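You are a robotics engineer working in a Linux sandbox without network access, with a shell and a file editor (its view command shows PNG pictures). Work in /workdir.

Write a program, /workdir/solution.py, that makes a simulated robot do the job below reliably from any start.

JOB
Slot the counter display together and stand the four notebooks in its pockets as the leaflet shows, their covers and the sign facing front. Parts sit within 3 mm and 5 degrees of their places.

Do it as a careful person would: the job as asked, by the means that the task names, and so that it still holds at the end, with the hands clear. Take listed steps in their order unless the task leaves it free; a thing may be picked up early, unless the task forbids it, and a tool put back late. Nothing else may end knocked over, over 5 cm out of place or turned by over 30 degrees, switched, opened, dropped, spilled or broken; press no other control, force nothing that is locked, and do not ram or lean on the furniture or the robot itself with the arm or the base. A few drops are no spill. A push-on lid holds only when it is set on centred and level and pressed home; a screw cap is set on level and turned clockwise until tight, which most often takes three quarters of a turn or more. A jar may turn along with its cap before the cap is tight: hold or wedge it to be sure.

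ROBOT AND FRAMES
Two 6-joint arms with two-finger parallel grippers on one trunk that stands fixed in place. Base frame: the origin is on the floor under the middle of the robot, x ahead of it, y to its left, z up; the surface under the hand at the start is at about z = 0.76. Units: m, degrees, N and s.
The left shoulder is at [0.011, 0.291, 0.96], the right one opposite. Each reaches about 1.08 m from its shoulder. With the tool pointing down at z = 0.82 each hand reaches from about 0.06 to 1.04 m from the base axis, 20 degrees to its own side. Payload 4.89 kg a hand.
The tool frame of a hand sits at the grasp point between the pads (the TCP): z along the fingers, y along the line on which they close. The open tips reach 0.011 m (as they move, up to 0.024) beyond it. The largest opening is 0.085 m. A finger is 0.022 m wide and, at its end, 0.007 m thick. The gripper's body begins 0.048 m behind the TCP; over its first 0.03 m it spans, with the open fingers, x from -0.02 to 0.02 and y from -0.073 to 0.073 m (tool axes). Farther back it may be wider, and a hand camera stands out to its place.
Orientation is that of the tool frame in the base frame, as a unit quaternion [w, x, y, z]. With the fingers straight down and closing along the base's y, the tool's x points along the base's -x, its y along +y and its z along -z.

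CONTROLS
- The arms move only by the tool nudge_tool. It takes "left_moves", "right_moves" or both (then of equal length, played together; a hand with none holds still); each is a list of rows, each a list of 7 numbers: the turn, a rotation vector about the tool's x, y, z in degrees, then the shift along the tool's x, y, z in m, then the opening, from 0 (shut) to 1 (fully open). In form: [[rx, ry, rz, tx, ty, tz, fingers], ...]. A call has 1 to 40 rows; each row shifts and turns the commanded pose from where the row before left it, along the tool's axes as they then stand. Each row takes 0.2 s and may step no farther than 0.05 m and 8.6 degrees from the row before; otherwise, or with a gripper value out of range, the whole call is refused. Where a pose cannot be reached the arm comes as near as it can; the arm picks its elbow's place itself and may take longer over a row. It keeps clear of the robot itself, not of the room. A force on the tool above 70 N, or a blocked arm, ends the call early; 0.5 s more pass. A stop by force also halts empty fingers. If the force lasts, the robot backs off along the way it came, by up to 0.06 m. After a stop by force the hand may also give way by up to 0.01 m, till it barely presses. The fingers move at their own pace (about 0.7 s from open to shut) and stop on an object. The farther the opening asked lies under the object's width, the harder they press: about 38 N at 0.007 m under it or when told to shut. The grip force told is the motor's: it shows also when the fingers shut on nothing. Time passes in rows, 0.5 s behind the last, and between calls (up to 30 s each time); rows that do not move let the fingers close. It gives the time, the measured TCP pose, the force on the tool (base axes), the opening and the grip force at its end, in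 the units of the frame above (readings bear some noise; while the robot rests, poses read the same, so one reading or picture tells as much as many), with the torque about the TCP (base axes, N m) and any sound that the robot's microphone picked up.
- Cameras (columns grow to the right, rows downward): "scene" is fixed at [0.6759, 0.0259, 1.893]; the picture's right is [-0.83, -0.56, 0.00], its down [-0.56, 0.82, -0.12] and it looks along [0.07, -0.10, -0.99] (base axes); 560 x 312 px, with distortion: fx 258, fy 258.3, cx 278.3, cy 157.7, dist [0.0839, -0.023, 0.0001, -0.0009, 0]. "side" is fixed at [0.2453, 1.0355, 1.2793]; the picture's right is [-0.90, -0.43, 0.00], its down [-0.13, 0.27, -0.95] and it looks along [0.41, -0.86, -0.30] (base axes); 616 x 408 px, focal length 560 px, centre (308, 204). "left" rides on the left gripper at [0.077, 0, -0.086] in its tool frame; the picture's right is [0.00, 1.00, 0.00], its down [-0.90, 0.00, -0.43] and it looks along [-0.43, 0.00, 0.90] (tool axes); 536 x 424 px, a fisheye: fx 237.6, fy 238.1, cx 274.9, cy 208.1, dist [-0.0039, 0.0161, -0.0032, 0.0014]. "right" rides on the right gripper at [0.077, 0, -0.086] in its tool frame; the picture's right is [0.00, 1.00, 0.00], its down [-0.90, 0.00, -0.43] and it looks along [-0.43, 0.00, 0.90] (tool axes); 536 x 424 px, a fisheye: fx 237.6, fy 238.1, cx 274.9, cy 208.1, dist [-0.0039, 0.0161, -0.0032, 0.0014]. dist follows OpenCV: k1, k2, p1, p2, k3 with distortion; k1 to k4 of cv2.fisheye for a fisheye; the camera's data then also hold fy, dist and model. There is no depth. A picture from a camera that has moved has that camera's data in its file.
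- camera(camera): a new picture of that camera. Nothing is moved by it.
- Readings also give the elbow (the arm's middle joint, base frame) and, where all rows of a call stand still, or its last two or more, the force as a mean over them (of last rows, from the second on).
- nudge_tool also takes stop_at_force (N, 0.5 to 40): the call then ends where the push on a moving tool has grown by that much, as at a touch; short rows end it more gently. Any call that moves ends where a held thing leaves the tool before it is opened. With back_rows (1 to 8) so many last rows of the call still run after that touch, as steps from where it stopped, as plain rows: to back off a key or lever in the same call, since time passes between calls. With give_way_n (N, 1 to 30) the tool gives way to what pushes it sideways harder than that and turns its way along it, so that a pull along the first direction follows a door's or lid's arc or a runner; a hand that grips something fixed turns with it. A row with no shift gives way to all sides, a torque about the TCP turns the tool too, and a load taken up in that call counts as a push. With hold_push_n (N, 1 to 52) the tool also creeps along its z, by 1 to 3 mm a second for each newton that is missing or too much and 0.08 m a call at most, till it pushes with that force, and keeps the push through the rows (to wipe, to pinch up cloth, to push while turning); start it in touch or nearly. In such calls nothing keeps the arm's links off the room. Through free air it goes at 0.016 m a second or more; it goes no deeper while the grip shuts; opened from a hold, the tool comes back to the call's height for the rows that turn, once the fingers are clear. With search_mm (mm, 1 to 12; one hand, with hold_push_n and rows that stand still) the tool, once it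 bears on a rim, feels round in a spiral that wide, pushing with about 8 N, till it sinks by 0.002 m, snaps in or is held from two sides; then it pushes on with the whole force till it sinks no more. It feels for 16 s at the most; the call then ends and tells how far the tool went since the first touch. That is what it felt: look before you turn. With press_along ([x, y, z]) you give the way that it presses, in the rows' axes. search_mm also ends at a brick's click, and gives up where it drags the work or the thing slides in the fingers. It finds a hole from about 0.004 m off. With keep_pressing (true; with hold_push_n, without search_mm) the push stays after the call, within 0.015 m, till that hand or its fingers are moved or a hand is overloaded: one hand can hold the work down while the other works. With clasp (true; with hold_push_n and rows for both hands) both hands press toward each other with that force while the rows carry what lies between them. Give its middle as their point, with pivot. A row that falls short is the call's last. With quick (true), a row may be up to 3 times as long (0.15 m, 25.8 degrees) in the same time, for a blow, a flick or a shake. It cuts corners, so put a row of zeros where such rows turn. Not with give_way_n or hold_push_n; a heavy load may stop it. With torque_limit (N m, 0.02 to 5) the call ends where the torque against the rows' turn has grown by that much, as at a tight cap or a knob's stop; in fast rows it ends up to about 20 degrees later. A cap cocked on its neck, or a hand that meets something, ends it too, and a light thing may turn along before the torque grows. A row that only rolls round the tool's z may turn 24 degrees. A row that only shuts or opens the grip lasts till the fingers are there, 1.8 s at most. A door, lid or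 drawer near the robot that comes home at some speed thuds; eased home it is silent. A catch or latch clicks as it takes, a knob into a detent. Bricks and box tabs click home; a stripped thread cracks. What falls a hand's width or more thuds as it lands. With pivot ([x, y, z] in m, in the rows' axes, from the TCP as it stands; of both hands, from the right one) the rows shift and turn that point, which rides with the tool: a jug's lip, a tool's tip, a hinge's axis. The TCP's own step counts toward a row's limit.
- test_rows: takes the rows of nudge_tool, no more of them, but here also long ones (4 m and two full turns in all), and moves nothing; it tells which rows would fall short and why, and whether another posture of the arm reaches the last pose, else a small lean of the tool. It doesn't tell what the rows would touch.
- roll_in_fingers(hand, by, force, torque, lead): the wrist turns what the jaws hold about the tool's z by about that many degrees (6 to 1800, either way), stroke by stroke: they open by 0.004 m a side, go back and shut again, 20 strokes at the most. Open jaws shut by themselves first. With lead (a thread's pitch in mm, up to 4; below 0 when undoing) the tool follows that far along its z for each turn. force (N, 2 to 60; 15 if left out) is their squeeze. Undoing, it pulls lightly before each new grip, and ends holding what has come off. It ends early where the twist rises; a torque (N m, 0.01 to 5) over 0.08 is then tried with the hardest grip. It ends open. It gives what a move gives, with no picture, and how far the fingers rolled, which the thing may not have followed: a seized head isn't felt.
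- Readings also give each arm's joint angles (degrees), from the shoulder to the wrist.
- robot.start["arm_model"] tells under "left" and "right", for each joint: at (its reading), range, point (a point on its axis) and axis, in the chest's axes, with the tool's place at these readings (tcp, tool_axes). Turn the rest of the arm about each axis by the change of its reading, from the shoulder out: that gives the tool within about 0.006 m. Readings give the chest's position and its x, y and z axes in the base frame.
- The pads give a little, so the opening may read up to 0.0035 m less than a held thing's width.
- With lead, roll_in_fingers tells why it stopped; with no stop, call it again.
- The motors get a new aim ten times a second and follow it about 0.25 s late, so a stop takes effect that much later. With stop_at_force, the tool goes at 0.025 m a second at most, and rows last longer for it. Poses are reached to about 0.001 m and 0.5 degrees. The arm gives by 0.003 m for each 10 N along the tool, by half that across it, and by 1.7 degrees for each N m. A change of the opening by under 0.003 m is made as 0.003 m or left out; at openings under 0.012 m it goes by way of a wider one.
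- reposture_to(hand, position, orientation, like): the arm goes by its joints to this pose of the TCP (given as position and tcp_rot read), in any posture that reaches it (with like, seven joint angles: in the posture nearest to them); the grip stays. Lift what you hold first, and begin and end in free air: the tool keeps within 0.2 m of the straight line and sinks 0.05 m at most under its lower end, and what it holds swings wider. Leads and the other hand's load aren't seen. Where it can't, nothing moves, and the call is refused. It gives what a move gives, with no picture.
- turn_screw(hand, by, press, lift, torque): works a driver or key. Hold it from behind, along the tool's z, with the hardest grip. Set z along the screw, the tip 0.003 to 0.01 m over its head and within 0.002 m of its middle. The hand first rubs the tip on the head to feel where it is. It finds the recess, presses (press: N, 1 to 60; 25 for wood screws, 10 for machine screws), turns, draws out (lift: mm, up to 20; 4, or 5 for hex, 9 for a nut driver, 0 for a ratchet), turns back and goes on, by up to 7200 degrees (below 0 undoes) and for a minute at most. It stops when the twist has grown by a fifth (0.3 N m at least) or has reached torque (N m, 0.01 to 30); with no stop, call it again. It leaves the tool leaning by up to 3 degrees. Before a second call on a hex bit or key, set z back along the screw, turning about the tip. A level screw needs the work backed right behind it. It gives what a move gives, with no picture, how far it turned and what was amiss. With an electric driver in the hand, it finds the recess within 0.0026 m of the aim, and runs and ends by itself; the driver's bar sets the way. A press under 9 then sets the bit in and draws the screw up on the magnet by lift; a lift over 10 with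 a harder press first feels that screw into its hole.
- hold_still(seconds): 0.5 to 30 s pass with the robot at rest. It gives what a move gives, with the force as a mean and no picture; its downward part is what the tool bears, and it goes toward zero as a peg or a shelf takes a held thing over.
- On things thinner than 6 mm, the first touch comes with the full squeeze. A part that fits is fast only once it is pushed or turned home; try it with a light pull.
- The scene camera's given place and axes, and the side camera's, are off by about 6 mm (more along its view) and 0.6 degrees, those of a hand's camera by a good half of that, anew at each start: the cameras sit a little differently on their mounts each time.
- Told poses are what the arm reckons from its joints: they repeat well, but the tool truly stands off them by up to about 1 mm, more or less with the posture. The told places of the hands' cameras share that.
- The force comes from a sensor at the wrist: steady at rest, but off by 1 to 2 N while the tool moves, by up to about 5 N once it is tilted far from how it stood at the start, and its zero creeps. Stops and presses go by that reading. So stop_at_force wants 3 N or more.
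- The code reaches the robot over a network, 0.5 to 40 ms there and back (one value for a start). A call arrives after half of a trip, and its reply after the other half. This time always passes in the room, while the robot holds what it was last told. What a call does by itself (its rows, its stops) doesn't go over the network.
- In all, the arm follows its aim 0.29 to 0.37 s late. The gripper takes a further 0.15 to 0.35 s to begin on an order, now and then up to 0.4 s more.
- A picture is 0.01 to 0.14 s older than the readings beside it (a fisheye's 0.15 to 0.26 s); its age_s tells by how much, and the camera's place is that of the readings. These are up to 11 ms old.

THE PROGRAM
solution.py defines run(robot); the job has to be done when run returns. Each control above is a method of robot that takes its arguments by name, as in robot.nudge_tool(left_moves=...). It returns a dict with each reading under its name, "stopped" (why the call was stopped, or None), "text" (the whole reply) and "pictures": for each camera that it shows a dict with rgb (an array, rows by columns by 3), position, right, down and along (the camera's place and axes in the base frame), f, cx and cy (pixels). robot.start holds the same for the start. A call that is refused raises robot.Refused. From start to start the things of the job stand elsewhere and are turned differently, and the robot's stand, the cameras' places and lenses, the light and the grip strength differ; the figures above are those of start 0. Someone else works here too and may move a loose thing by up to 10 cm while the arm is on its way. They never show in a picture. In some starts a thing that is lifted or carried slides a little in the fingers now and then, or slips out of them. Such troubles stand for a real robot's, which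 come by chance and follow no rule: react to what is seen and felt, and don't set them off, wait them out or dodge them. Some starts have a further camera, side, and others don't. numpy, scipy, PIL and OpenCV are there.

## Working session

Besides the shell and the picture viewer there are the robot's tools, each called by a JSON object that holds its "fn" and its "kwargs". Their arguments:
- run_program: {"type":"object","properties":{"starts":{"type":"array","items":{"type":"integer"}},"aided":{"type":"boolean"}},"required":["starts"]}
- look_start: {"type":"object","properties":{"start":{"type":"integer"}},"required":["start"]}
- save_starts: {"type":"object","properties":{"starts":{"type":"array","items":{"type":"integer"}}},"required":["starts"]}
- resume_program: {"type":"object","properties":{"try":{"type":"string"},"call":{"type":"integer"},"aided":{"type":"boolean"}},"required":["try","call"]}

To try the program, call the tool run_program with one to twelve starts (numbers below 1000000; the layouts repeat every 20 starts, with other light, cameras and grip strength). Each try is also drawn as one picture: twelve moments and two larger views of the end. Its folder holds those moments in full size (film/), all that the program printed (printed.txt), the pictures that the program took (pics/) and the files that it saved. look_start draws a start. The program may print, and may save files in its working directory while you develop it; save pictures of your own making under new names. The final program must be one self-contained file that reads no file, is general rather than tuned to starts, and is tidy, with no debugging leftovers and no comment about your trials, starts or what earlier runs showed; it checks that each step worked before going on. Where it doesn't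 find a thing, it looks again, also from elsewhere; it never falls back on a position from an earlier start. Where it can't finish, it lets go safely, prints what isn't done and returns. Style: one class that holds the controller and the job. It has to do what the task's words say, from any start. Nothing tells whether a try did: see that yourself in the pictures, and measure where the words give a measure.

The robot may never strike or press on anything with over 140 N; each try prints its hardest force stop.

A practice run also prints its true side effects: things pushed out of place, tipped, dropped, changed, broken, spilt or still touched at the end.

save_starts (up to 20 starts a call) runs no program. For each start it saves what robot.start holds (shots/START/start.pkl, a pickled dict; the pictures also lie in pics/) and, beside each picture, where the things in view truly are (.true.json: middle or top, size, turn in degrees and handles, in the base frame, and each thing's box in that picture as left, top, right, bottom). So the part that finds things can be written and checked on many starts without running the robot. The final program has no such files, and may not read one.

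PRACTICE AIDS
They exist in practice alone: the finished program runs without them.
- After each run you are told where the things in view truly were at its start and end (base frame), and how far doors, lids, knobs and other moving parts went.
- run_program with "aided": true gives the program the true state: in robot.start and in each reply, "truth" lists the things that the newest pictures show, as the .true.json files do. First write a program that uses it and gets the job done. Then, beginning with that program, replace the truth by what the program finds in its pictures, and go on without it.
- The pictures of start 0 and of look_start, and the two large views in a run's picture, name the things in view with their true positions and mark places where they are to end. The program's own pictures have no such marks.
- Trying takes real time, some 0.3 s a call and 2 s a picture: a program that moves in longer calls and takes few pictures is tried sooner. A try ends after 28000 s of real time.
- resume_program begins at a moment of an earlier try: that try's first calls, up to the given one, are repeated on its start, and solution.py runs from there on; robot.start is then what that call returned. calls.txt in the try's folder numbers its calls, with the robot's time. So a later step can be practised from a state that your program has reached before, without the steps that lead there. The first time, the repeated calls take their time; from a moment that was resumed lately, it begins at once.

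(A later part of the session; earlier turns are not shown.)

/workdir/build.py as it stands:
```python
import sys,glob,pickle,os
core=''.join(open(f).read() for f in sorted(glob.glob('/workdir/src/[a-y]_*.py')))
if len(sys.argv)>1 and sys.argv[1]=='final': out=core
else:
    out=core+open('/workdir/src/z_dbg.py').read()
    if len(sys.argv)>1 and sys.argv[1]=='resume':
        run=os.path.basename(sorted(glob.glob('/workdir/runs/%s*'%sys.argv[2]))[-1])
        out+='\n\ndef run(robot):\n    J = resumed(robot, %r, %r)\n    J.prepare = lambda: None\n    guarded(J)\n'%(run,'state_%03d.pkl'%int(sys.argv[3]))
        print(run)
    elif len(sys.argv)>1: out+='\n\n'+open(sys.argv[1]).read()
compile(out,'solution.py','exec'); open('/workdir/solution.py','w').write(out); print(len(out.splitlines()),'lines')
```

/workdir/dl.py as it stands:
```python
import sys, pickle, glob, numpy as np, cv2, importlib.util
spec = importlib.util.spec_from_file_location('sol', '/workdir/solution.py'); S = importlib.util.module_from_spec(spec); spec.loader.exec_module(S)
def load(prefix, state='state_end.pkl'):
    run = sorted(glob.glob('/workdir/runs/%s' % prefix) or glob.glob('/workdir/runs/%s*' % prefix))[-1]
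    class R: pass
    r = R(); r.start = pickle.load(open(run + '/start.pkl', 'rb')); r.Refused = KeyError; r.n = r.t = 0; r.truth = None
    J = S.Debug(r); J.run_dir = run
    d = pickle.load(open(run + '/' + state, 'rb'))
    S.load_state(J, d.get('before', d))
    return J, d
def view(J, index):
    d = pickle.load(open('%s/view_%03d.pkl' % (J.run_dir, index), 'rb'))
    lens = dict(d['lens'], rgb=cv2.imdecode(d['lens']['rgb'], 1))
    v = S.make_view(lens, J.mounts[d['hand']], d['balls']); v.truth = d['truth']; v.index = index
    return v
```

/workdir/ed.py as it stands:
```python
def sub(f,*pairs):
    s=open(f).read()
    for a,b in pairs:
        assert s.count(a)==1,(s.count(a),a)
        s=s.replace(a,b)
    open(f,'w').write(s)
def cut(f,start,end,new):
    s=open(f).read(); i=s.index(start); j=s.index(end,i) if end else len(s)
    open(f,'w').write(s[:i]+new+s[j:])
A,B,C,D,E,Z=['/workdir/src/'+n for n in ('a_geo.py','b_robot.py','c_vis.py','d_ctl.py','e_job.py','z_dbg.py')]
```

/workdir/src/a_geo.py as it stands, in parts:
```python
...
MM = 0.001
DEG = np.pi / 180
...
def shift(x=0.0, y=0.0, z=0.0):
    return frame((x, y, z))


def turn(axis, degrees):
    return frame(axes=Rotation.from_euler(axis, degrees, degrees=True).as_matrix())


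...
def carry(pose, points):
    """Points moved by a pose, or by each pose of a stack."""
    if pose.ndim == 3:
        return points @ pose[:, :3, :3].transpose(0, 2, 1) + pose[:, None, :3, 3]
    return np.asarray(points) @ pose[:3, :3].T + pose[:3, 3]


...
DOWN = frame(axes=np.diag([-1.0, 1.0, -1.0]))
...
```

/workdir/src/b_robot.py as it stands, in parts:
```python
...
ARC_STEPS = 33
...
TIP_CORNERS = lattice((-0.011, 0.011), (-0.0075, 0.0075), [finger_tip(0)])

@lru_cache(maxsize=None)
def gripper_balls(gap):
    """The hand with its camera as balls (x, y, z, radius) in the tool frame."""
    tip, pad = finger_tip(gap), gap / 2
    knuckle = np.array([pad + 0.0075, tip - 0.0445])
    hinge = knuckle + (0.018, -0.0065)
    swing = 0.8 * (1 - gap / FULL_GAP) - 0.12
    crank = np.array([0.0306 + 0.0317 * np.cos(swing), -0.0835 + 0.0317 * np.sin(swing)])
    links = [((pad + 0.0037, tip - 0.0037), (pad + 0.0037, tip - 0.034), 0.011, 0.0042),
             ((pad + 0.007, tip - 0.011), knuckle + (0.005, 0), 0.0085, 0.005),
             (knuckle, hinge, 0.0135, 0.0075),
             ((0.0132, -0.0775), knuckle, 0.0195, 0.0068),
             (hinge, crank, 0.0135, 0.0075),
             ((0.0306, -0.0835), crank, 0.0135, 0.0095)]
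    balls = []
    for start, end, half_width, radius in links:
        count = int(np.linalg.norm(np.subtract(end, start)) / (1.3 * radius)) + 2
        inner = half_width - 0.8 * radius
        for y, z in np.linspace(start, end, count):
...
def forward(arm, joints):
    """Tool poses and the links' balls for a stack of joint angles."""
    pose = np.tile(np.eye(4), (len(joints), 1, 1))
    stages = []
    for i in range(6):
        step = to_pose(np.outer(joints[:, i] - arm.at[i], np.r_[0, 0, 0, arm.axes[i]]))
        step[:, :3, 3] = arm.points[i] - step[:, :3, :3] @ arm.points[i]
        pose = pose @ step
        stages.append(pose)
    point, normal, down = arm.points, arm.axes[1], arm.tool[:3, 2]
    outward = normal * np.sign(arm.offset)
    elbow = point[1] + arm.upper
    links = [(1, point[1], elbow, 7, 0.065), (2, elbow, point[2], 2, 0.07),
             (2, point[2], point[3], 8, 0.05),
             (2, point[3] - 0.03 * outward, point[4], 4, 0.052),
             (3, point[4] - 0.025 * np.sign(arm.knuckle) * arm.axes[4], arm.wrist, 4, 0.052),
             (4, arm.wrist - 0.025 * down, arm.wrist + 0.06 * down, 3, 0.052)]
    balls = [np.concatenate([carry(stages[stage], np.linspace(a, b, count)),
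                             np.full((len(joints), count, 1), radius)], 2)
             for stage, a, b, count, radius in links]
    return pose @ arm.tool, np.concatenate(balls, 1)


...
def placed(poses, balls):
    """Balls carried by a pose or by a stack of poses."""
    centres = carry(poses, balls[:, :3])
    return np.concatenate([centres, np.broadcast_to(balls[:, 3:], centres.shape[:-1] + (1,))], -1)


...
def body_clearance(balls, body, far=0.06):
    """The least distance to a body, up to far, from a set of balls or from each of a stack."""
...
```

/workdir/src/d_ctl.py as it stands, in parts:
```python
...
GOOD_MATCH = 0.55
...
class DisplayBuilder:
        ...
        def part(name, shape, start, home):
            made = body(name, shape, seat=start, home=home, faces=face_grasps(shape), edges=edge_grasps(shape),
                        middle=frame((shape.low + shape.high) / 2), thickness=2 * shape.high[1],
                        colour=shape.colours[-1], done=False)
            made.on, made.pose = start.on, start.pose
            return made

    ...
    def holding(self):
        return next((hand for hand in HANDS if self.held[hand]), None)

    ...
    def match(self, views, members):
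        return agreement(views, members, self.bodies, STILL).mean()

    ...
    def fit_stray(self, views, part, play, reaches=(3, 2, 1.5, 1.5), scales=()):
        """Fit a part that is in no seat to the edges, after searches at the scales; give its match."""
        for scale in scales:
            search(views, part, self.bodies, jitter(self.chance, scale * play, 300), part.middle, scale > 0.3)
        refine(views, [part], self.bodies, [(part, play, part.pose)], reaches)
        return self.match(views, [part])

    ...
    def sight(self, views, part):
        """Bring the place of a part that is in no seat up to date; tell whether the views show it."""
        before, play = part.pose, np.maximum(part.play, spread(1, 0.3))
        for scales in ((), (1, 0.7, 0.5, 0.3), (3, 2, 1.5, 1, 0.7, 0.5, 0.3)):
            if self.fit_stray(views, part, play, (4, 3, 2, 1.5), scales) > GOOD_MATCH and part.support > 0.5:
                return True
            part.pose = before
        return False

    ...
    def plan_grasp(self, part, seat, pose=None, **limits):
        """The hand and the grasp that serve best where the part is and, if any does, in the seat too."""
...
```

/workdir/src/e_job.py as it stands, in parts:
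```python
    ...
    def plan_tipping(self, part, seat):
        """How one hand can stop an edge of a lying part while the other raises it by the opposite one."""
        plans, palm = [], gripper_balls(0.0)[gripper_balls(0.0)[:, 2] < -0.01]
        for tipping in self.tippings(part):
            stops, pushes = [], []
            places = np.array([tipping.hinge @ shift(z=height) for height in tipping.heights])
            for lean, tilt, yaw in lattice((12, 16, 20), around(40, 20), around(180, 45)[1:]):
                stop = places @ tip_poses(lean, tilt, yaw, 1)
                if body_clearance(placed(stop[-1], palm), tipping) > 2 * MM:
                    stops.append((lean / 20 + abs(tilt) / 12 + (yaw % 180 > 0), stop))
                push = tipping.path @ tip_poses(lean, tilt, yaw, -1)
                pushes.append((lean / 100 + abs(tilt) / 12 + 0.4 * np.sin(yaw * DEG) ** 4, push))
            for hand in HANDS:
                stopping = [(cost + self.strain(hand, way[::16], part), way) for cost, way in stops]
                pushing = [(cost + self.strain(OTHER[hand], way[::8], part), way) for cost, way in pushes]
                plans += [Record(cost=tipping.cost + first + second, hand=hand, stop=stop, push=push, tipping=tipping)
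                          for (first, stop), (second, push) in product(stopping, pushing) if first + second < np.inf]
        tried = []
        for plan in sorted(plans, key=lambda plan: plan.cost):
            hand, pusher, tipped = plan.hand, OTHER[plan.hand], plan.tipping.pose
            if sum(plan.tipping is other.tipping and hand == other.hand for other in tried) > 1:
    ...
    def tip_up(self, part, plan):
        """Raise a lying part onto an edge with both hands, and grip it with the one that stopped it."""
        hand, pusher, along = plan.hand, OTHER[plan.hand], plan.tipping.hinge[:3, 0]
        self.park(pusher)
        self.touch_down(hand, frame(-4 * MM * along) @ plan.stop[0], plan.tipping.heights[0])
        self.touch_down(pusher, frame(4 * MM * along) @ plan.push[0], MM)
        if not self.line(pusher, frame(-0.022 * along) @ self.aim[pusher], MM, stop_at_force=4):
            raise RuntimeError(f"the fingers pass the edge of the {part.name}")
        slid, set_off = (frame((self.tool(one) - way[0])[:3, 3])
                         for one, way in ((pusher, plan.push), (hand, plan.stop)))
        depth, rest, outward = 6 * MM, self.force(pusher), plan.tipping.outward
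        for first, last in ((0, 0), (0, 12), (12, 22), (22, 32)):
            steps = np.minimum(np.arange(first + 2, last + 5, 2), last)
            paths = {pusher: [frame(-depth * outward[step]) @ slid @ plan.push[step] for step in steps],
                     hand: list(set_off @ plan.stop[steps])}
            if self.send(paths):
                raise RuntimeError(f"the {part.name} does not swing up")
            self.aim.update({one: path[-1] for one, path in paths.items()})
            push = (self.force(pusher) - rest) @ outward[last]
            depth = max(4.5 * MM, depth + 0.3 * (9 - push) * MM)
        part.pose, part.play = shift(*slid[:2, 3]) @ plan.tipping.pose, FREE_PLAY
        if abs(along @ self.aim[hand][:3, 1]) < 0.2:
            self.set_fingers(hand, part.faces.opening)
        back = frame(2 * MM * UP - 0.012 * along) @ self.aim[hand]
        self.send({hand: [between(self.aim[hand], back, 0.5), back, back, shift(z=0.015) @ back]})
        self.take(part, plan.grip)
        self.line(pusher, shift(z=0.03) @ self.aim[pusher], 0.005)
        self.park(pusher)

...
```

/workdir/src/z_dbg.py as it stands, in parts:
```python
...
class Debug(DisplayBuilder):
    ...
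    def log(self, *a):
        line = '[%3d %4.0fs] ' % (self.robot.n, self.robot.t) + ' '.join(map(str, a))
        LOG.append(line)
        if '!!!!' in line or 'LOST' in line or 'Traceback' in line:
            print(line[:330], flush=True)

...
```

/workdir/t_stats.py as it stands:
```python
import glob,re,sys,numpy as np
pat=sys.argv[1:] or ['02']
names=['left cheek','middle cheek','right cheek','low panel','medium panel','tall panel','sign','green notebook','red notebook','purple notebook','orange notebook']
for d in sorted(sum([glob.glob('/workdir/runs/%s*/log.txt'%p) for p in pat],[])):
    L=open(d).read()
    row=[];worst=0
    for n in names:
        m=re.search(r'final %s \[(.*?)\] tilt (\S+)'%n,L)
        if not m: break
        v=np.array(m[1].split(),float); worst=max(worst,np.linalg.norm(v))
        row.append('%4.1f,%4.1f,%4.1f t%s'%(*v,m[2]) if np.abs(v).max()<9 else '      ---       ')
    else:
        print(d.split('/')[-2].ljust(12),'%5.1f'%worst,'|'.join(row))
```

```bash
cd /workdir && python3 - <<'E'
from ed import *
cut(B,'@lru_cache(maxsize=None)\ndef tip_poses',None,'') if False else None
s=open(B).read()
i=s.index('@lru_cache(maxsize=None)\ndef tip_poses')
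s=s[:i]+'''@lru_cache(maxsize=None)
def tip_poses(lean, tilt, yaw, toward):
    """A shut hand that leans ever more away from a thing which lies along x, before (1) or behind (-1) it.

    The tip's corner nearest to the thing is at the origin; with the thing before it, the hand is
    raised till its lowest corner is level with the origin. A tilt to the side adds to the reach;
    there are no poses if it lifts the nearest corner too high to meet a thin edge."""
    poses = []
    for share in np.linspace(0, 1, ARC_STEPS):
        angle = -lean * share ** 2 if toward > 0 else 4 + lean * share
        tool = turn("y", angle) @ turn("x", tilt) @ turn("z", yaw) @ DOWN
        corners = carry(tool, TIP_CORNERS)
        x, _, z = corners[np.argmax(corners @ (toward, 0, -0.01))]
        if not poses and z - corners[:, 2].min() > 2.5 * MM:
            return None
        poses.append(shift(-x, -corners[:, 1].mean(), -(corners[:, 2].min() if toward > 0 else z)) @ tool)
    return np.array(poses)
'''
open(B,'w').write(s)
sub(B,('''             (2, point[2], point[3], 8, 0.05),
             (2, point[3] - 0.03 * outward, point[4], 4, 0.052),
             (3, point[4] - 0.025 * np.sign(arm.knuckle) * arm.axes[4], arm.wrist, 4, 0.052),''','''             (2, point[2], point[3], 9, 0.056),
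             (2, point[3] - 0.03 * outward, point[4], 5, 0.06),
             (3, point[4] - 0.025 * np.sign(arm.knuckle) * arm.axes[4], arm.wrist, 4, 0.058),'''))
sub(E,('''                stop = places @ tip_poses(lean, tilt, yaw, 1)
                if body_clearance(placed(stop[-1], palm), tipping) > 2 * MM:
                    stops.append((lean / 20 + abs(tilt) / 12 + (yaw % 180 > 0), stop))
                push = tipping.path @ tip_poses(lean, tilt, yaw, -1)
                pushes.append((lean / 100 + abs(tilt) / 12 + 0.4 * np.sin(yaw * DEG) ** 4, push))
''','''                stop, push = (tip_poses(lean, tilt, yaw, toward) for toward in (1, -1))
                if stop is not None and body_clearance(placed(places[-1] @ stop[-1], palm), tipping) > 2 * MM:
                    stops.append((lean / 20 + abs(tilt) / 12 + (yaw % 180 > 0), places @ stop))
                if push is not None:
                    pushes.append((lean / 100 + abs(tilt) / 10 + 0.4 * np.sin(yaw * DEG) ** 4, tipping.path @ push))
'''),('''        if abs(along @ self.aim[hand][:3, 1]) < 0.2:''','''        if abs(plan.tipping.hinge[:3, 1] @ self.aim[hand][:3, 1]) > 0.98:'''))
sub(D,('''            if self.fit_stray(views, part, play, (4, 3, 2, 1.5), scales) > GOOD_MATCH and part.support > 0.5:
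                return True
''','''            match = self.fit_stray(views, part, play, (4, 3, 2, 1.5), scales)
            sunk = self.table - carry(part.pose, part.shape.skin[:, 0])[:, 2].min()
            if match > GOOD_MATCH and part.support > 0.5 and sunk < 3.5 * MM:
                return True
'''))
E
python3 build.py; grep -h 'sight True' runs/04[0-6]*/log.txt | sed 's/  */ /g' | cut -c1-170 | head -40; cat t_plan.py | head -40
```

```text
2688 lines
[707 2098s] sight True orange notebook [-3.14 -1.54 1.12] [ 0.95 0.31 -0.26] match 0.60 sup 0.54 vs truth [ 0.48 2.81 -3.2 ] yaw -3.5 tilt 90 case 1
[185 496s] sight True low panel [ 2.06 1.84 -0.26] [-0.79 5.77 0.45] match 0.80 sup 0.58 vs truth [ 0.31 -1.95 0.92] yaw -0.2 tilt 5 case 32
[504 1572s] sight True purple notebook [1.01 9.51 2.81] [1.96 4.09 0.58] match 0.58 sup 0.66 vs truth [-10.11 -4.8 1.05] yaw 0.2 tilt 6 case 93
[548 1756s] sight True purple notebook [14.35 0.65 -2.93] [ 0.34 -4.44 0.74] match 0.79 sup 0.87 vs truth [ 0.03 -1.44 -1.53] yaw 0.4 tilt 69 case 101
[567 1822s] sight True purple notebook [-0.78 -0.64 1.38] [-0.52 -0.4 -0.78] match 0.78 sup 0.81 vs truth [0.11 1. 0.52] yaw 0.9 tilt 164 case 103
[571 1833s] sight True purple notebook [ 1.41 0.08 -0.48] [ 0.92 -0.53 0.89] match 0.75 sup 0.89 vs truth [1.26 0.86 0.9 ] yaw 0.2 tilt 164 case 104
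[583 1867s] sight True purple notebook [-2.77 -0.26 2.51] [0.13 1. 0.21] match 0.79 sup 0.80 vs truth [-0.53 0. -0.21] yaw 0.2 tilt 164 case 105
[587 1895s] sight True purple notebook [ 1.34 0.64 -1.03] [ 0.14 0.08 -0.79] match 0.66 sup 0.83 vs truth [1.01 0.28 0.68] yaw 0.9 tilt 164 case 106
[597 1937s] sight True purple notebook [-0.89 -0.34 0.27] [-0.41 -0.76 -0.72] match 0.77 sup 0.80 vs truth [-0.12 0.08 0.62] yaw 1.1 tilt 164 case 107
[602 1956s] sight True purple notebook [ 1.59 0.2 -1.14] [ 0.55 -0.77 0.69] match 0.76 sup 0.91 vs truth [1.38 0.89 1.59] yaw 0.6 tilt 164 case 108
[615 1992s] sight True purple notebook [-2.47 -1.47 2.04] [0.11 0.02 1.7 ] match 0.76 sup 0.63 vs truth [-1.32 0.63 -0.16] yaw -1.0 tilt 164 case 109
[619 2009s] sight True purple notebook [ 0.49 0.24 -0.27] [ 0.33 0.35 -0.17] match 0.64 sup 0.77 vs truth [-0.76 0.75 0.05] yaw -0.9 tilt 164 case 110
[631 2044s] sight True purple notebook [ 0.08 0.02 -0.08] [-0.27 0.64 -0.7 ] match 0.77 sup 0.82 vs truth [0.49 0.35 0.52] yaw 0.8 tilt 164 case 111
[635 2063s] sight True purple notebook [ 1.67 0.27 -0.87] [ 0.4 -0.99 0.55] match 0.75 sup 0.88 vs truth [2.04 1.19 1.24] yaw 0.5 tilt 164 case 112
[645 2098s] sight True purple notebook [-1.96 -1.76 1.09] [ 0.04 -1.33 1.75] match 0.73 sup 0.61 vs truth [-0.74 1.97 0.61] yaw -0.6 tilt 164 case 113
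[649 2120s] sight True purple notebook [ 0.07 0.22 -0.29] [ 0.29 0.38 -0.2 ] match 0.65 sup 0.77 vs truth [-0.49 1.81 0.84] yaw -0.5 tilt 164 case 114
[661 2154s] sight True purple notebook [-0.13 -0.45 0.28] [-0.44 1.79 -0.85] match 0.77 sup 0.78 vs truth [-0.53 0.59 0.82] yaw 0.5 tilt 164 case 115
[667 2172s] sight True purple notebook [ 1.96 0.63 -0.79] [ 0.53 -0.78 0.69] match 0.75 sup 0.90 vs truth [1.44 1.39 1.41] yaw 0.1 tilt 164 case 116
[678 2202s] sight True purple notebook [-2.65 -0.25 1.67] [0.01 1.58 0.08] match 0.80 sup 0.82 vs truth [-0.66 -0.35 -0.85] yaw -0.6 tilt 164 case 117
[682 2215s] sight True purple notebook [ 1.49 0.55 -1.18] [ 0.13 -0. -0.62] match 0.67 sup 0.84 vs truth [0.94 0.06 0.24] yaw 0.0 tilt 164 case 118
[157 531s] sight True low panel [-0.33 -0.52 -0.08] [0.06 0.22 0.15] match 0.85 sup 0.82 vs truth [ 0.28 -0.21 -0.53] yaw -0.5 tilt 90 case 30
[182 649s] sight True low panel [-0.02 -0.18 -0.31] [0.01 0.17 0.1 ] match 0.85 sup 0.82 vs truth [ 0.26 0.69 -0.88] yaw -0.5 tilt 90 case 35
[193 677s] sight True low panel [-0.21 -0.39 0.2 ] [-0.97 0.05 -0.13] match 0.84 sup 0.76 vs truth [-0.41 0.3 -0.49] yaw -0.2 tilt 45 case 36
[197 692s] sight True low panel [-0.21 0.06 -0.27] [1.76 0.08 0.17] match 0.86 sup 0.84 vs truth [ 0.35 0.4 -0.72] yaw -0.2 tilt 45 case 37
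[120 424s] sight True middle cheek [-0.55 0.39 1.11] [ 0.37 -0.63 0.07] match 0.65 sup 0.79 vs truth [-0.96 0.73 -0.8 ] yaw -6.4 tilt 43 case 23
import time,sys,glob
exec(''.join(open(f).read() for f in sorted(glob.glob('src/[a-e]_*.py')))+open('devlib.py').read())
class Fake:
    Refused=KeyError
    """kinematic stand-in"""
    def __init__(s,d): s.start=d; s.state=dict(d); s.rows=0; s.calls=0; s.J=None; s.minease=99; s.minroom=1
    def nudge_tool(s,**k):
        s.calls+=1; J=s.J
        for h in HANDS:
            if h+'_moves' in k:
                T=J.aim[h].copy()
                for r in k[h+'_moves']:
                    assert np.linalg.norm(r[:3])<8.6 and np.linalg.norm(r[3:6])<0.05,r
                    T=T@to_pose(np.r_[r[3:6],np.array(r[:3])*DEG]); s.rows+=1
                    q,e=solve_joints(J.arms[h],T[None]); s.minease=min(s.minease,e[0])
                s.state[h+'_position']=T[:3,3]; s.state[h+'_tcp_rot']=np.roll(Rotation.from_matrix(T[:3,:3]).as_quat(),1)
                a=np.array(s.state[h+'_joint angles'],float); a[J.arms[h].used]=q[0]/DEG; s.state[h+'_joint angles']=a
                s.state[h+'_finger_gap']=max(r[6]*FULL_GAP,s.thick)
        s.state['stopped']=None
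        return dict(s.state)
class Blind(DisplayBuilder):
    def look(s,h): return Record()
    def locate(s,v,b): return True
    def measure_hold(s,h,seat):
        o=OTHER[h]; s.vague=vagueness(s.imagine(o,s.tool(o)),s.held[h].part,s.bodies); s.seen=sum(seen_edges(s.imagine(o,s.tool(o)),b,s.bodies)[3].sum() for b in family(seat.on,s.bodies))
    def seated(s,v,p): return True
    def confirm(s,h,p): return True
    def lower(s,h,seat,level,force): super().lower(h,seat,max(level,0),force)
    def press(s,tools,force): s.lines(tools); s.pr=''.join('%d'%np.degrees(np.arccos(-t[2,2]))+'°' for t in tools.values()); return True
    def release(s,h,seat): s.robot.thick=0; super().release(h,seat)
    def pick(s,p,seat): s.robot.thick=p.thickness; return super().pick(p,seat)
def setup(i,cls=DisplayBuilder):
    d=load(f'shots/{i}/start.pkl'); F=Fake(d); J=cls(F); F.J=J; F.thick=0; R=true_racks(i)
    J.bodies=[J.base]+J.racks+J.parts
    for b in [J.base]+J.racks: relocate(b,R[b.name],J.bodies)
    J.leaflet.pose=J.base.pose@shift(0.12); J.bodies.append(J.leaflet)
    return J
def desc(p,pl):
    g=pl.grasp
    return '%s%d,%d/%d%s c%.1f'%(pl.hand[0].upper(),g[0,3]/MM,(g[2,3]-p.shape.high[2])/MM,round(np.degrees(np.arctan2(g[0,2],-g[2,2]))),'f' if g[1,1]<0 else '',pl.cost)
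```

```bash
cd /workdir && cat > t_np.py <<'E'
# offline: plans at each MOVE state of complete runs against the logged ones
from dl import *
import re
MM=0.001
for run in sys.argv[1:]:
    out=[]
    for l in open('runs/%s/log.txt'%run):
        m=re.match(r'\[ *(\d+).*=== MOVE (.*) to base (\w+) .*cost (\S+)',l)
        if not m: continue
        J,d=load(run,'state_%03d.pkl'%int(m[1])); p=[b for b in J.parts if b.name==m[2]][0]
        if not p.on or J.holding() or p.on is J.base: continue
        pl=J.plan_grasp(p,p.home)
        if abs(pl.cost-float(m[4]))>0.02: out.append('%s %s %s->%s %.2f'%(p.name,m[3],m[4],pl.hand,pl.cost))
    print(run,out,flush=True)
E
(python3 t_np.py 046_start110 046_start111 046_start112 046_start113 046_start114 046_start118 046_start124 043_start102 043_start103 043_start105 043_start106 043_start107 043_start108 > v/np.txt 2>&1; python3 t_mc.py 0:60:2 > v/mc0.txt) & python3 t_mc.py 1:60:2 > v/mc1.txt; wait; cat v/np.txt; cat v/mc0.txt v/mc1.txt | grep -c OK; cat v/mc0.txt v/mc1.txt | grep FAIL
```

```text
046_start110 []
046_start111 []
046_start112 []
046_start113 []
046_start114 []
046_start118 []
046_start124 []
043_start102 []
043_start103 []
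043_start105 []
043_start106 []
043_start107 []
043_start108 []
55
0 FAIL 046_start110 orange notebook [ 0.87 -0.24] slide [-1.  5.] stuck [ 0.86 -0.19] 25s
2 FAIL 046_start112 orange notebook [ 0.8  -0.37] slide [3. 3.] stuck [ 0.83 -0.34] 7s
20 FAIL 046_start118 orange notebook [ 0.88 -0.16] slide [ 2. -2.] stuck [ 0.9  -0.18] 38s
25 FAIL 043_start106 tall panel [0.9  0.35] slide [3. 2.] stuck [0.93 0.37] 14s
53 FAIL 043_start106 purple notebook [ 0.79 -0.23] slide [-2.  3.] stuck [ 0.77 -0.2 ] 24s
```

```bash
cd /workdir && python3 build.py && cp -r src src_056
```

```text
2688 lines
```

{"fn": "run_program", "kwargs": {"starts": [130,131,132,133,134,135,136,137], "aided": true}}

```text
start 130: the program ran to its end; ended at 1143 s after 436 calls; force stops 0; side effects: none; picture: runs/056_start130/film.png
truly, at the start (base frame, m): plywood cheek middle [0.709, -0.16, 0.816], turned -75.0 degrees; plywood cheek middle [0.719, -0.198, 0.816], turned -75.0 degrees; plywood cheek middle [0.73, -0.237, 0.816], turned -75.0 degrees; low cross panel middle [0.703, 0.303, 0.795], turned -61.0 degrees; medium cross panel middle [0.747, 0.327, 0.808], turned -61.0 degrees; tall cross panel middle [0.79, 0.352, 0.82], turned -61.0 degrees; display sign middle [0.831, 0.375, 0.881], turned -61.0 degrees; green display notebook middle [0.695, -0.389, 0.841], turned -80.0 degrees; purple display notebook middle [0.744, -0.38, 0.841], turned -80.0 degrees; red display notebook middle [0.793, -0.372, 0.841], turned -80.0 degrees; orange display notebook middle [0.842, -0.363, 0.841], turned -80.0 degrees; cheek holder middle [0.719, -0.198, 0.773], turned -75.0 degrees; notebook holder middle [0.768, -0.376, 0.781], turned -80.0 degrees; display base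 middle [0.8, 0.02, 0.785], turned -90.0 degrees; panel holder middle [0.769, 0.34, 0.775], turned -61.0 degrees
truly, at the end (base frame, m): plywood cheek middle [0.8, 0.12, 0.812], turned -90.0 degrees; plywood cheek middle [0.8, 0.017, 0.812], turned -90.0 degrees; plywood cheek middle [0.8, -0.086, 0.812], turned -90.0 degrees; low cross panel middle [0.768, 0.018, 0.808], turned -90.0 degrees; medium cross panel middle [0.784, 0.017, 0.82], turned -90.0 degrees; tall cross panel middle [0.8, 0.017, 0.833], turned -90.0 degrees; display sign middle [0.83, 0.017, 0.893], turned -90.0 degrees; green display notebook middle [0.776, -0.034, 0.853], turned -90.0 degrees; purple display notebook middle [0.794, -0.034, 0.883], turned -90.0 degrees; red display notebook middle [0.776, 0.068, 0.853], turned -90.0 degrees; orange display notebook middle [0.791, 0.069, 0.883], turned -90.0 degrees
The display is complete.

start 131: the program ran to its end; ended at 1164 s after 444 calls; force stops 0; side effects: none; picture: runs/056_start131/film.png
truly, at the start (base frame, m): plywood cheek middle [0.806, -0.231, 0.816], turned -111.0 degrees; plywood cheek middle [0.791, -0.269, 0.816], turned -111.0 degrees; plywood cheek middle [0.777, -0.306, 0.816], turned -111.0 degrees; low cross panel middle [0.55, 0.244, 0.795], turned -64.0 degrees; medium cross panel middle [0.595, 0.266, 0.808], turned -64.0 degrees; tall cross panel middle [0.64, 0.288, 0.82], turned -64.0 degrees; display sign middle [0.682, 0.309, 0.881], turned -64.0 degrees; green display notebook middle [0.745, -0.448, 0.841], turned -84.0 degrees; purple display notebook middle [0.794, -0.443, 0.841], turned -84.0 degrees; red display notebook middle [0.844, -0.437, 0.841], turned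 -84.0 degrees; orange display notebook middle [0.894, -0.432, 0.841], turned -84.0 degrees; panel holder middle [0.618, 0.277, 0.775], turned -64.0 degrees; cheek holder middle [0.791, -0.269, 0.773], turned -111.0 degrees
truly, at the end (base frame, m): plywood cheek middle [0.75, 0.07, 0.812], turned -90.0 degrees; plywood cheek middle [0.75, -0.032, 0.812], turned -90.0 degrees; plywood cheek middle [0.751, -0.135, 0.812], turned -90.0 degrees; low cross panel middle [0.718, -0.032, 0.808], turned -90.0 degrees; medium cross panel middle [0.734, -0.032, 0.82], turned -90.0 degrees; tall cross panel middle [0.75, -0.032, 0.833], turned -90.0 degrees; display sign middle [0.78, -0.032, 0.893], turned -90.0 degrees; green display notebook middle [0.726, -0.084, 0.853], turned -90.0 degrees; purple display notebook middle [0.742, -0.085, 0.883], turned -90.0 degrees; red display notebook middle [0.725, 0.019, 0.853], turned -90.0 degrees; orange display notebook middle [0.742, 0.02, 0.883], turned -90.0 degrees; panel holder middle [0.618, 0.277, 0.775], turned -64.0 degrees
The display is complete.

start 132: the program did not end by itself; ended at 77 s after 34 calls; force stops 0; side effects: none; picture: runs/056_start132/film.png
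truly, at the start (base frame, m): plywood cheek middle [0.757, -0.106, 0.816], turned -96.0 degrees; plywood cheek middle [0.753, -0.146, 0.816], turned -96.0 degrees; plywood cheek middle [0.749, -0.186, 0.816], turned -96.0 degrees; low cross panel middle [0.567, 0.355, 0.795], turned -96.0 degrees; medium cross panel middle [0.616, 0.35, 0.808], turned -96.0 degrees; tall cross panel middle [0.666, 0.344, 0.82], turned -96.0 degrees; display sign middle [0.713, 0.339, 0.881], turned -96.0 degrees; green display notebook middle [0.579, -0.304, 0.841], turned -85.0 degrees; purple display notebook middle [0.629, -0.3, 0.841], turned -85.0 degrees; red display notebook middle [0.679, -0.295, 0.841], turned -85.0 degrees; orange display notebook middle [0.729, -0.291, 0.841], turned -85.0 degrees; notebook holder middle [0.654, -0.298, 0.781], turned -85.0 degrees; panel holder middle [0.641, 0.347, 0.775], turned -96.0 degrees; cheek holder middle [0.753, -0.146, 0.773], turned -96.0 degrees; display base middle [0.75, 0.07, 0.785], turned -90.0 degrees
truly, at the end (base frame, m): plywood cheek middle [0.757, -0.106, 0.816], turned -96.0 degrees; plywood cheek middle [0.753, -0.146, 0.816], turned -96.0 degrees; plywood cheek middle [0.749, -0.186, 0.816], turned -96.0 degrees; low cross panel middle [0.567, 0.355, 0.795], turned -96.0 degrees; medium cross panel middle [0.616, 0.35, 0.808], turned -96.0 degrees; tall cross panel middle [0.666, 0.344, 0.82], turned -96.0 degrees; display sign middle [0.713, 0.339, 0.881], turned -96.0 degrees; green display notebook middle [0.579, -0.304, 0.841], turned -85.0 degrees; purple display notebook middle [0.629, -0.3, 0.841], turned -85.0 degrees; red display notebook middle [0.679, -0.295, 0.841], turned -85.0 degrees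; orange display notebook middle [0.729, -0.291, 0.841], turned -85.0 degrees; display base middle [0.75, 0.07, 0.785], turned -90.0 degrees; leaflet middle [0.966, -0.046, 0.893], turned -99.0 degrees; cheek holder middle [0.753, -0.146, 0.773], turned -96.0 degrees; panel holder middle [0.641, 0.347, 0.775], turned -96.0 degrees; notebook holder middle [0.654, -0.298, 0.781], turned -85.0 degrees

start 133: the program ran to its end; ended at 1174 s after 446 calls; force stops 0; side effects: none; picture: runs/056_start133/film.png
truly, at the start (base frame, m): plywood cheek middle [0.579, -0.044, 0.816], turned -85.0 degrees; plywood cheek middle [0.583, -0.084, 0.816], turned -85.0 degrees; plywood cheek middle [0.586, -0.124, 0.816], turned -85.0 degrees; low cross panel middle [0.55, 0.422, 0.795], turned -68.0 degrees; medium cross panel middle [0.596, 0.441, 0.808], turned -68.0 degrees; tall cross panel middle [0.642, 0.46, 0.82], turned -68.0 degrees; display sign middle [0.686, 0.477, 0.881], turned -68.0 degrees; green display notebook middle [0.638, -0.274, 0.841], turned -97.0 degrees; purple display notebook middle [0.688, -0.28, 0.841], turned -97.0 degrees; red display notebook middle [0.737, -0.287, 0.841], turned -97.0 degrees; orange display notebook middle [0.787, -0.293, 0.841], turned -97.0 degrees; notebook holder middle [0.712, -0.284, 0.781], turned -97.0 degrees; panel holder middle [0.619, 0.45, 0.775], turned -68.0 degrees; cheek holder middle [0.583, -0.084, 0.773], turned -85.0 degrees; display base middle [0.7, 0.12, 0.785], turned -90.0 degrees
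truly, at the end (base frame, m): plywood cheek middle [0.7, 0.221, 0.812], turned -90.0 degrees; plywood cheek middle [0.7, 0.118, 0.812], turned -90.0 degrees; plywood cheek middle [0.7, 0.015, 0.812], turned -90.0 degrees; low cross panel middle [0.667, 0.118, 0.808], turned -90.0 degrees; medium cross panel middle [0.684, 0.118, 0.82], turned -90.0 degrees; tall cross panel middle [0.7, 0.118, 0.833], turned -90.0 degrees; display sign middle [0.729, 0.118, 0.893], turned -90.0 degrees; green display notebook middle [0.676, 0.067, 0.853], turned -90.0 degrees; purple display notebook middle [0.692, 0.067, 0.883], turned -90.0 degrees; red display notebook middle [0.675, 0.17, 0.853], turned -90.0 degrees; orange display notebook middle [0.692, 0.169, 0.883], turned -90.0 degrees; panel holder middle [0.619, 0.45, 0.775], turned -68.0 degrees; notebook holder middle [0.712, -0.284, 0.781], turned -97.0 degrees
The display is complete.

start 134: the program ran to its end; ended at 1159 s after 440 calls; force stops 0; side effects: none; picture: runs/056_start134/film.png
truly, at the start (base frame, m): plywood cheek middle [0.669, -0.15, 0.816], turned -87.0 degrees; plywood cheek middle [0.671, -0.19, 0.816], turned -87.0 degrees; plywood cheek middle [0.673, -0.23, 0.816], turned -87.0 degrees; low cross panel middle [0.696, 0.349, 0.795], turned -123.0 degrees; medium cross panel middle [0.738, 0.322, 0.808], turned -123.0 degrees; tall cross panel middle [0.78, 0.295, 0.82], turned -123.0 degrees; display sign middle [0.82, 0.269, 0.881], turned -123.0 degrees; green display notebook middle [0.585, -0.343, 0.841], turned -112.0 degrees; purple display notebook middle [0.631, -0.362, 0.841], turned -112.0 degrees; red display notebook middle [0.678, -0.38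, 0.841], turned -112.0 degrees; orange display notebook middle [0.724, -0.399, 0.841], turned -112.0 degrees; notebook holder middle [0.655, -0.371, 0.781], turned -112.0 degrees; cheek holder middle [0.671, -0.19, 0.773], turned -87.0 degrees; panel holder middle [0.759, 0.308, 0.775], turned -123.0 degrees
truly, at the end (base frame, m): plywood cheek middle [0.75, 0.122, 0.812], turned -90.0 degrees; plywood cheek middle [0.75, 0.019, 0.812], turned -90.0 degrees; plywood cheek middle [0.75, -0.084, 0.812], turned -90.0 degrees; low cross panel middle [0.718, 0.02, 0.808], turned -90.0 degrees; medium cross panel middle [0.734, 0.02, 0.82], turned -90.0 degrees; tall cross panel middle [0.751, 0.02, 0.833], turned -90.0 degrees; display sign middle [0.78, 0.02, 0.893], turned -90.0 degrees; green display notebook middle [0.726, -0.032, 0.853], turned -90.0 degrees; purple display notebook middle [0.742, -0.03, 0.883], turned -90.0 degrees; red display notebook middle [0.726, 0.072, 0.853], turned -90.0 degrees; orange display notebook middle [0.741, 0.072, 0.883], turned -90.0 degrees; notebook holder middle [0.655, -0.371, 0.781], turned -112.0 degrees; cheek holder middle [0.671, -0.19, 0.773], turned -88.0 degrees
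The display is complete.

start 135: the program ran to its end; ended at 1158 s after 433 calls; force stops 0; side effects: none; picture: runs/056_start135/film.png
truly, at the start (base frame, m): plywood cheek middle [0.692, -0.181, 0.816], turned -84.0 degrees; plywood cheek middle [0.696, -0.221, 0.816], turned -84.0 degrees; plywood cheek middle [0.701, -0.261, 0.816], turned -84.0 degrees; low cross panel middle [0.628, 0.328, 0.795], turned -106.0 degrees; medium cross panel middle [0.676, 0.314, 0.808], turned -106.0 degrees; tall cross panel middle [0.725, 0.3, 0.82], turned -106.0 degrees; display sign middle [0.77, 0.288, 0.881], turned -106.0 degrees; green display notebook middle [0.587, -0.394, 0.841], turned -84.0 degrees; purple display notebook middle [0.637, -0.389, 0.841], turned -84.0 degrees; red display notebook middle [0.687, -0.384, 0.841], turned -84.0 degrees; orange display notebook middle [0.737, -0.379, 0.841], turned -84.0 degrees; notebook holder middle [0.662, -0.386, 0.781], turned -84.0 degrees; cheek holder middle [0.696, -0.221, 0.773], turned -84.0 degrees; panel holder middle [0.701, 0.307, 0.775], turned -106.0 degrees
truly, at the end (base frame, m): plywood cheek middle [0.75, 0.122, 0.812], turned -90.0 degrees; plywood cheek middle [0.75, 0.02, 0.812], turned -91.0 degrees; plywood cheek middle [0.75, -0.083, 0.812], turned -91.0 degrees; low cross panel middle [0.718, 0.02, 0.808], turned -90.0 degrees; medium cross panel middle [0.734, 0.02, 0.82], turned -90.0 degrees; tall cross panel middle [0.751, 0.02, 0.833], turned -90.0 degrees; display sign middle [0.781, 0.02, 0.893], turned -90.0 degrees; green display notebook middle [0.725, -0.032, 0.853], turned -90.0 degrees; purple display notebook middle [0.742, -0.031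, 0.883], turned -91.0 degrees; red display notebook middle [0.725, 0.071, 0.853], turned -90.0 degrees; orange display notebook middle [0.741, 0.071, 0.883], turned -90.0 degrees; notebook holder middle [0.662, -0.386, 0.781], turned -84.0 degrees; panel holder middle [0.701, 0.307, 0.775], turned -106.0 degrees; cheek holder middle [0.696, -0.222, 0.773], turned -84.0 degrees
The display is complete.

start 136: the program ran to its end; ended at 1242 s after 463 calls; force stops 0; side effects: none; picture: runs/056_start136/film.png
truly, at the start (base frame, m): plywood cheek middle [0.871, -0.111, 0.816], turned -67.0 degrees; plywood cheek middle [0.887, -0.148, 0.816], turned -67.0 degrees; plywood cheek middle [0.903, -0.185, 0.816], turned -67.0 degrees; low cross panel middle [0.75, 0.339, 0.795], turned -81.0 degrees; medium cross panel middle [0.8, 0.347, 0.808], turned -81.0 degrees; tall cross panel middle [0.849, 0.355, 0.82], turned -81.0 degrees; display sign middle [0.895, 0.363, 0.881], turned -81.0 degrees; green display notebook middle [0.781, -0.328, 0.841], turned -83.0 degrees; purple display notebook middle [0.831, -0.322, 0.841], turned -83.0 degrees; red display notebook middle [0.88, -0.316, 0.841], turned -83.0 degrees; orange display notebook middle [0.93, -0.31, 0.841], turned -83.0 degrees; panel holder middle [0.824, 0.351, 0.775], turned -81.0 degrees; display base middle [0.85, 0.07, 0.785], turned -90.0 degrees; notebook holder middle [0.855, -0.319, 0.781], turned -83.0 degrees
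truly, at the end (base frame, m): plywood cheek middle [0.851, 0.172, 0.812], turned -90.0 degrees; plywood cheek middle [0.851, 0.069, 0.812], turned -90.0 degrees; plywood cheek middle [0.851, -0.034, 0.812], turned -90.0 degrees; low cross panel middle [0.818, 0.07, 0.808], turned -90.0 degrees; medium cross panel middle [0.835, 0.07, 0.82], turned -90.0 degrees; tall cross panel middle [0.851, 0.069, 0.833], turned -90.0 degrees; display sign middle [0.881, 0.069, 0.893], turned -90.0 degrees; green display notebook middle [0.826, 0.019, 0.853], turned -90.0 degrees; purple display notebook middle [0.842, 0.018, 0.883], turned -90.0 degrees; red display notebook middle [0.826, 0.121, 0.853], turned -90.0 degrees; orange display notebook middle [0.841, 0.122, 0.883], turned -91.0 degrees
The display is complete.

start 137: the program ran to its end; ended at 1141 s after 437 calls; force stops 0; side effects: none; picture: runs/056_start137/film.png
truly, at the start (base frame, m): plywood cheek middle [0.662, -0.049, 0.816], turned -96.0 degrees; plywood cheek middle [0.658, -0.089, 0.816], turned -96.0 degrees; plywood cheek middle [0.654, -0.129, 0.816], turned -96.0 degrees; low cross panel middle [0.544, 0.441, 0.795], turned -114.0 degrees; medium cross panel middle [0.59, 0.421, 0.808], turned -114.0 degrees; tall cross panel middle [0.636, 0.401, 0.82], turned -114.0 degrees; display sign middle [0.679, 0.382, 0.881], turned -114.0 degrees; green display notebook middle [0.625, -0.229, 0.841], turned -102.0 degrees; purple display notebook middle [0.674, -0.24, 0.841], turned -102.0 degrees; red display notebook middle [0.723, -0.251, 0.841], turned -102.0 degrees; orange display notebook middle [0.772, -0.262, 0.841], turned -102.0 degrees; cheek holder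 middle [0.658, -0.089, 0.773], turned -96.0 degrees; display base middle [0.7, 0.12, 0.785], turned -90.0 degrees; notebook holder middle [0.699, -0.245, 0.781], turned -102.0 degrees; panel holder middle [0.613, 0.411, 0.775], turned -114.0 degrees; leaflet middle [0.949, 0.138, 0.893], turned -79.0 degrees
truly, at the end (base frame, m): plywood cheek middle [0.7, 0.222, 0.812], turned -90.0 degrees; plywood cheek middle [0.7, 0.12, 0.812], turned -90.0 degrees; plywood cheek middle [0.7, 0.017, 0.812], turned -90.0 degrees; low cross panel middle [0.668, 0.12, 0.808], turned -90.0 degrees; medium cross panel middle [0.684, 0.12, 0.82], turned -90.0 degrees; tall cross panel middle [0.7, 0.12, 0.833], turned -90.0 degrees; display sign middle [0.73, 0.12, 0.893], turned -90.0 degrees; green display notebook middle [0.676, 0.069, 0.853], turned -91.0 degrees; purple display notebook middle [0.691, 0.069, 0.883], turned -90.0 degrees; red display notebook middle [0.675, 0.173, 0.853], turned -90.0 degrees; orange display notebook middle [0.691, 0.172, 0.883], turned -90.0 degrees; panel holder middle [0.613, 0.411, 0.775], turned -114.0 degrees; notebook holder middle [0.698, -0.245, 0.781], turned -103.0 degrees
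The display is complete.
```

```bash
cd /workdir; ls -la --time-style=full-iso runs/056_start132 | head -60; cat runs/056_start132/printed.txt; tail -5 runs/056_start132/calls.txt; dmesg 2>/dev/null | tail -5; free -m; cat /sys/fs/cgroup/memory.max /sys/fs/cgroup/memory.events 2>/dev/null
```

```text
total 8928
drwxr-xr-x   4 agent agent    4096 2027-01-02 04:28:12.888038069 +0000 .
drwxr-xr-x 116 agent agent    4096 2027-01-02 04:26:07.424033483 +0000 ..
-rw-r--r--   1 agent agent     643 1970-01-01 00:00:00.000000000 +0000 calls.txt
-rw-r--r--   1 agent agent    9294 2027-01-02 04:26:20.752014561 +0000 case_001_find.pkl
-rw-r--r--   1 agent agent    9322 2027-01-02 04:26:25.709528325 +0000 case_002_find.pkl
-rw-r--r--   1 agent agent    9345 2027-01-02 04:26:28.602270793 +0000 case_003_find.pkl
-rw-r--r--   1 agent agent    9358 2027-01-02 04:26:31.488034363 +0000 case_004_find.pkl
-rw-r--r--   1 agent agent   11410 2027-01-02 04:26:49.044581864 +0000 case_005_calibrate.pkl
drwxr-xr-x   2 agent agent    4096 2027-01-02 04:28:12.564038057 +0000 film
-rw-r--r--   1 agent agent 1427824 1970-01-01 00:00:00.000000000 +0000 film.png
drwxr-xr-x   2 agent agent    4096 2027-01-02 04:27:05.179979503 +0000 pics
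-rw-r--r--   1 agent agent       0 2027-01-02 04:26:06.102178204 +0000 printed.txt
-rw-r--r--   1 agent agent  139610 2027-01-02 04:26:05.799759132 +0000 solution.py
-rw-r--r--   1 agent agent 2649099 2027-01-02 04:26:06.521061339 +0000 start.pkl
-rw-r--r--   1 agent agent  286132 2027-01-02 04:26:17.328219855 +0000 view_001.pkl
-rw-r--r--   1 agent agent  374577 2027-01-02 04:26:18.305499567 +0000 view_002.pkl
-rw-r--r--   1 agent agent  307976 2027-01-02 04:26:35.300878254 +0000 view_003.pkl
-rw-r--r--   1 agent agent  309529 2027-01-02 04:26:37.492079983 +0000 view_004.pkl
-rw-r--r--   1 agent agent  308558 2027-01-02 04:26:40.064681640 +0000 view_005.pkl
-rw-r--r--   1 agent agent  315829 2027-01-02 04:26:42.245282890 +0000 view_006.pkl
-rw-r--r--   1 agent agent  297922 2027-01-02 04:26:44.323248156 +0000 view_007.pkl
-rw-r--r--   1 agent agent  322874 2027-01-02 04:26:46.451385159 +0000 view_008.pkl
-rw-r--r--   1 agent agent  377405 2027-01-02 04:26:52.345648918 +0000 view_009.pkl
-rw-r--r--   1 agent agent  381884 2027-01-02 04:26:54.530387447 +0000 view_010.pkl
-rw-r--r--   1 agent agent  383662 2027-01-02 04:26:57.096341124 +0000 view_011.pkl
-rw-r--r--   1 agent agent  374621 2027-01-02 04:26:59.220035376 +0000 view_012.pkl
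-rw-r--r--   1 agent agent  385796 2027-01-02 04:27:02.964728125 +0000 view_013.pkl
-rw-r--r--   1 agent agent  380719 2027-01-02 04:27:05.510394773 +0000 view_014.pkl
30 70.8 s nudge_tool
31 72.9 s nudge_tool
32 73.0 s camera
33 77.2 s nudge_tool
34 77.2 s camera
               total        used        free      shared  buff/cache   available
Mem:            3984         392        3198          13         636        3592
Swap:              0           0           0
```

```bash
cd /workdir && python3 t_stats.py 056; grep '!!!\|###' runs/056*/log.txt | cut -c1-220
```

```text
056_start130   2.3  0.0,-1.0, 0.0 t2| 0.0,-1.0, 0.0 t1| 0.0,-1.0, 0.0 t1| 0.0, 0.0, 0.5 t2| 0.0,-1.0,-0.0 t0| 0.0,-1.0, 0.5 t0|-0.0,-1.0, 0.5 t0| 0.2,-0.5, 0.0 t0| 0.2,-1.5, 0.0 t0| 2.2,-0.5, 0.0 t0|-0.8,-0.5, 0.0 t0
056_start131   2.5  0.0,-2.0, 0.0 t2| 0.0,-1.0, 0.0 t1| 1.0,-1.0, 0.0 t1| 0.0,-1.0, 0.5 t2| 0.0,-1.0,-0.0 t2| 0.0,-1.0, 0.5 t1| 0.0,-1.0, 0.5 t0| 0.2,-1.5, 0.0 t0|-0.8,-1.5, 0.0 t0| 0.2,-2.5, 0.0 t0| 0.2,-0.5, 0.0 t0
056_start133   1.1  0.0, 0.0, 0.0 t1| 0.0, 0.0, 0.0 t1| 0.0, 0.0, 0.0 t1|-1.0, 0.0, 0.5 t1| 0.0, 0.0,-0.0 t2| 0.0, 0.0, 0.5 t1|-1.0, 0.0, 0.5 t0| 0.2, 0.5, 0.0 t0|-0.8, 0.5, 0.0 t0| 0.2, 0.5, 0.0 t0| 0.2,-0.5, 0.0 t0
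056_start134   1.5  0.0,-1.0, 0.0 t1| 0.0,-1.0, 0.0 t1| 0.0,-1.0, 0.0 t1| 0.0, 0.0, 0.5 t2| 0.0, 0.0,-0.0 t1| 1.0, 0.0, 0.5 t0| 0.0, 0.0, 0.5 t0| 0.2,-0.5, 0.0 t0| 0.2, 0.5, 0.0 t0| 0.2, 1.5, 0.0 t0|-0.8, 0.5, 0.0 t0
056_start135   1.1  0.0,-1.0, 0.0 t1| 0.0, 0.0, 0.0 t1| 0.0, 0.0, 0.0 t1| 0.0, 0.0, 0.5 t2| 0.0, 0.0,-0.0 t1| 1.0, 0.0, 0.5 t1| 1.0, 0.0, 0.5 t0|-0.8,-0.5, 0.0 t0|-0.8,-0.5, 0.0 t0| 0.2, 0.5, 0.0 t0|-0.8,-0.5, 0.0 t0
056_start136   1.5  1.0,-1.0, 0.0 t1| 1.0,-1.0, 0.0 t1| 1.0,-1.0, 0.0 t1| 0.0, 0.0, 0.5 t1| 1.0, 0.0,-0.0 t1| 1.0,-1.0, 0.5 t1| 1.0,-1.0, 0.5 t0| 0.2, 0.5, 0.0 t0| 0.2,-0.5, 0.0 t0| 0.2,-0.5, 0.0 t0|-0.8, 0.5, 0.0 t0
056_start137   1.7  0.0,-1.0, 0.0 t1| 0.0, 0.0, 0.0 t1| 0.0, 0.0, 0.0 t1| 0.0, 0.0, 0.5 t2| 0.0, 0.0,-0.0 t0| 0.0, 0.0, 0.5 t0| 0.0, 0.0, 0.5 t0| 0.2, 0.5, 0.0 t0|-0.8, 1.5, 0.0 t0|-0.8, 0.5, 0.0 t0|-0.8, 0.5, 0.0 t0
runs/056_start130/log.txt:[342  897s] !!! get_past True
runs/056_start130/log.txt:[372  968s] !!! get_past True
runs/056_start130/log.txt:[376  978s] ### NUDGED orange notebook [0.792, 0.069, 0.883] 1 -> [0.788, 0.069, 0.883] 2 ['right'] room 115 21
runs/056_start130/log.txt:[410 1076s] ### NUDGED purple notebook [0.791, -0.035, 0.883] 0 -> [0.792, -0.035, 0.883] 2 ['left', 'right'] room 125 57
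runs/056_start130/log.txt:[411 1077s] ### NUDGED purple notebook [0.792, -0.035, 0.883] 2 -> [0.794, -0.035, 0.883] 0 ['left', 'right'] room 132 73
runs/056_start130/log.txt:[423 1111s] ### NUDGED orange notebook [0.788, 0.069, 0.883] 2 -> [0.79, 0.069, 0.883] 0 ['left', 'right'] room 9 115
runs/056_start131/log.txt:[308  824s] !!! get_past True
runs/056_start133/log.txt:[378  993s] !!! get_past True
runs/056_start135/log.txt:[330  899s] !!! get_past True
runs/056_start135/log.txt:[362  975s] !!! get_past True
runs/056_start136/log.txt:[395 1056s] !!! get_past True
runs/056_start137/log.txt:[317  838s] !!! get_past True
```

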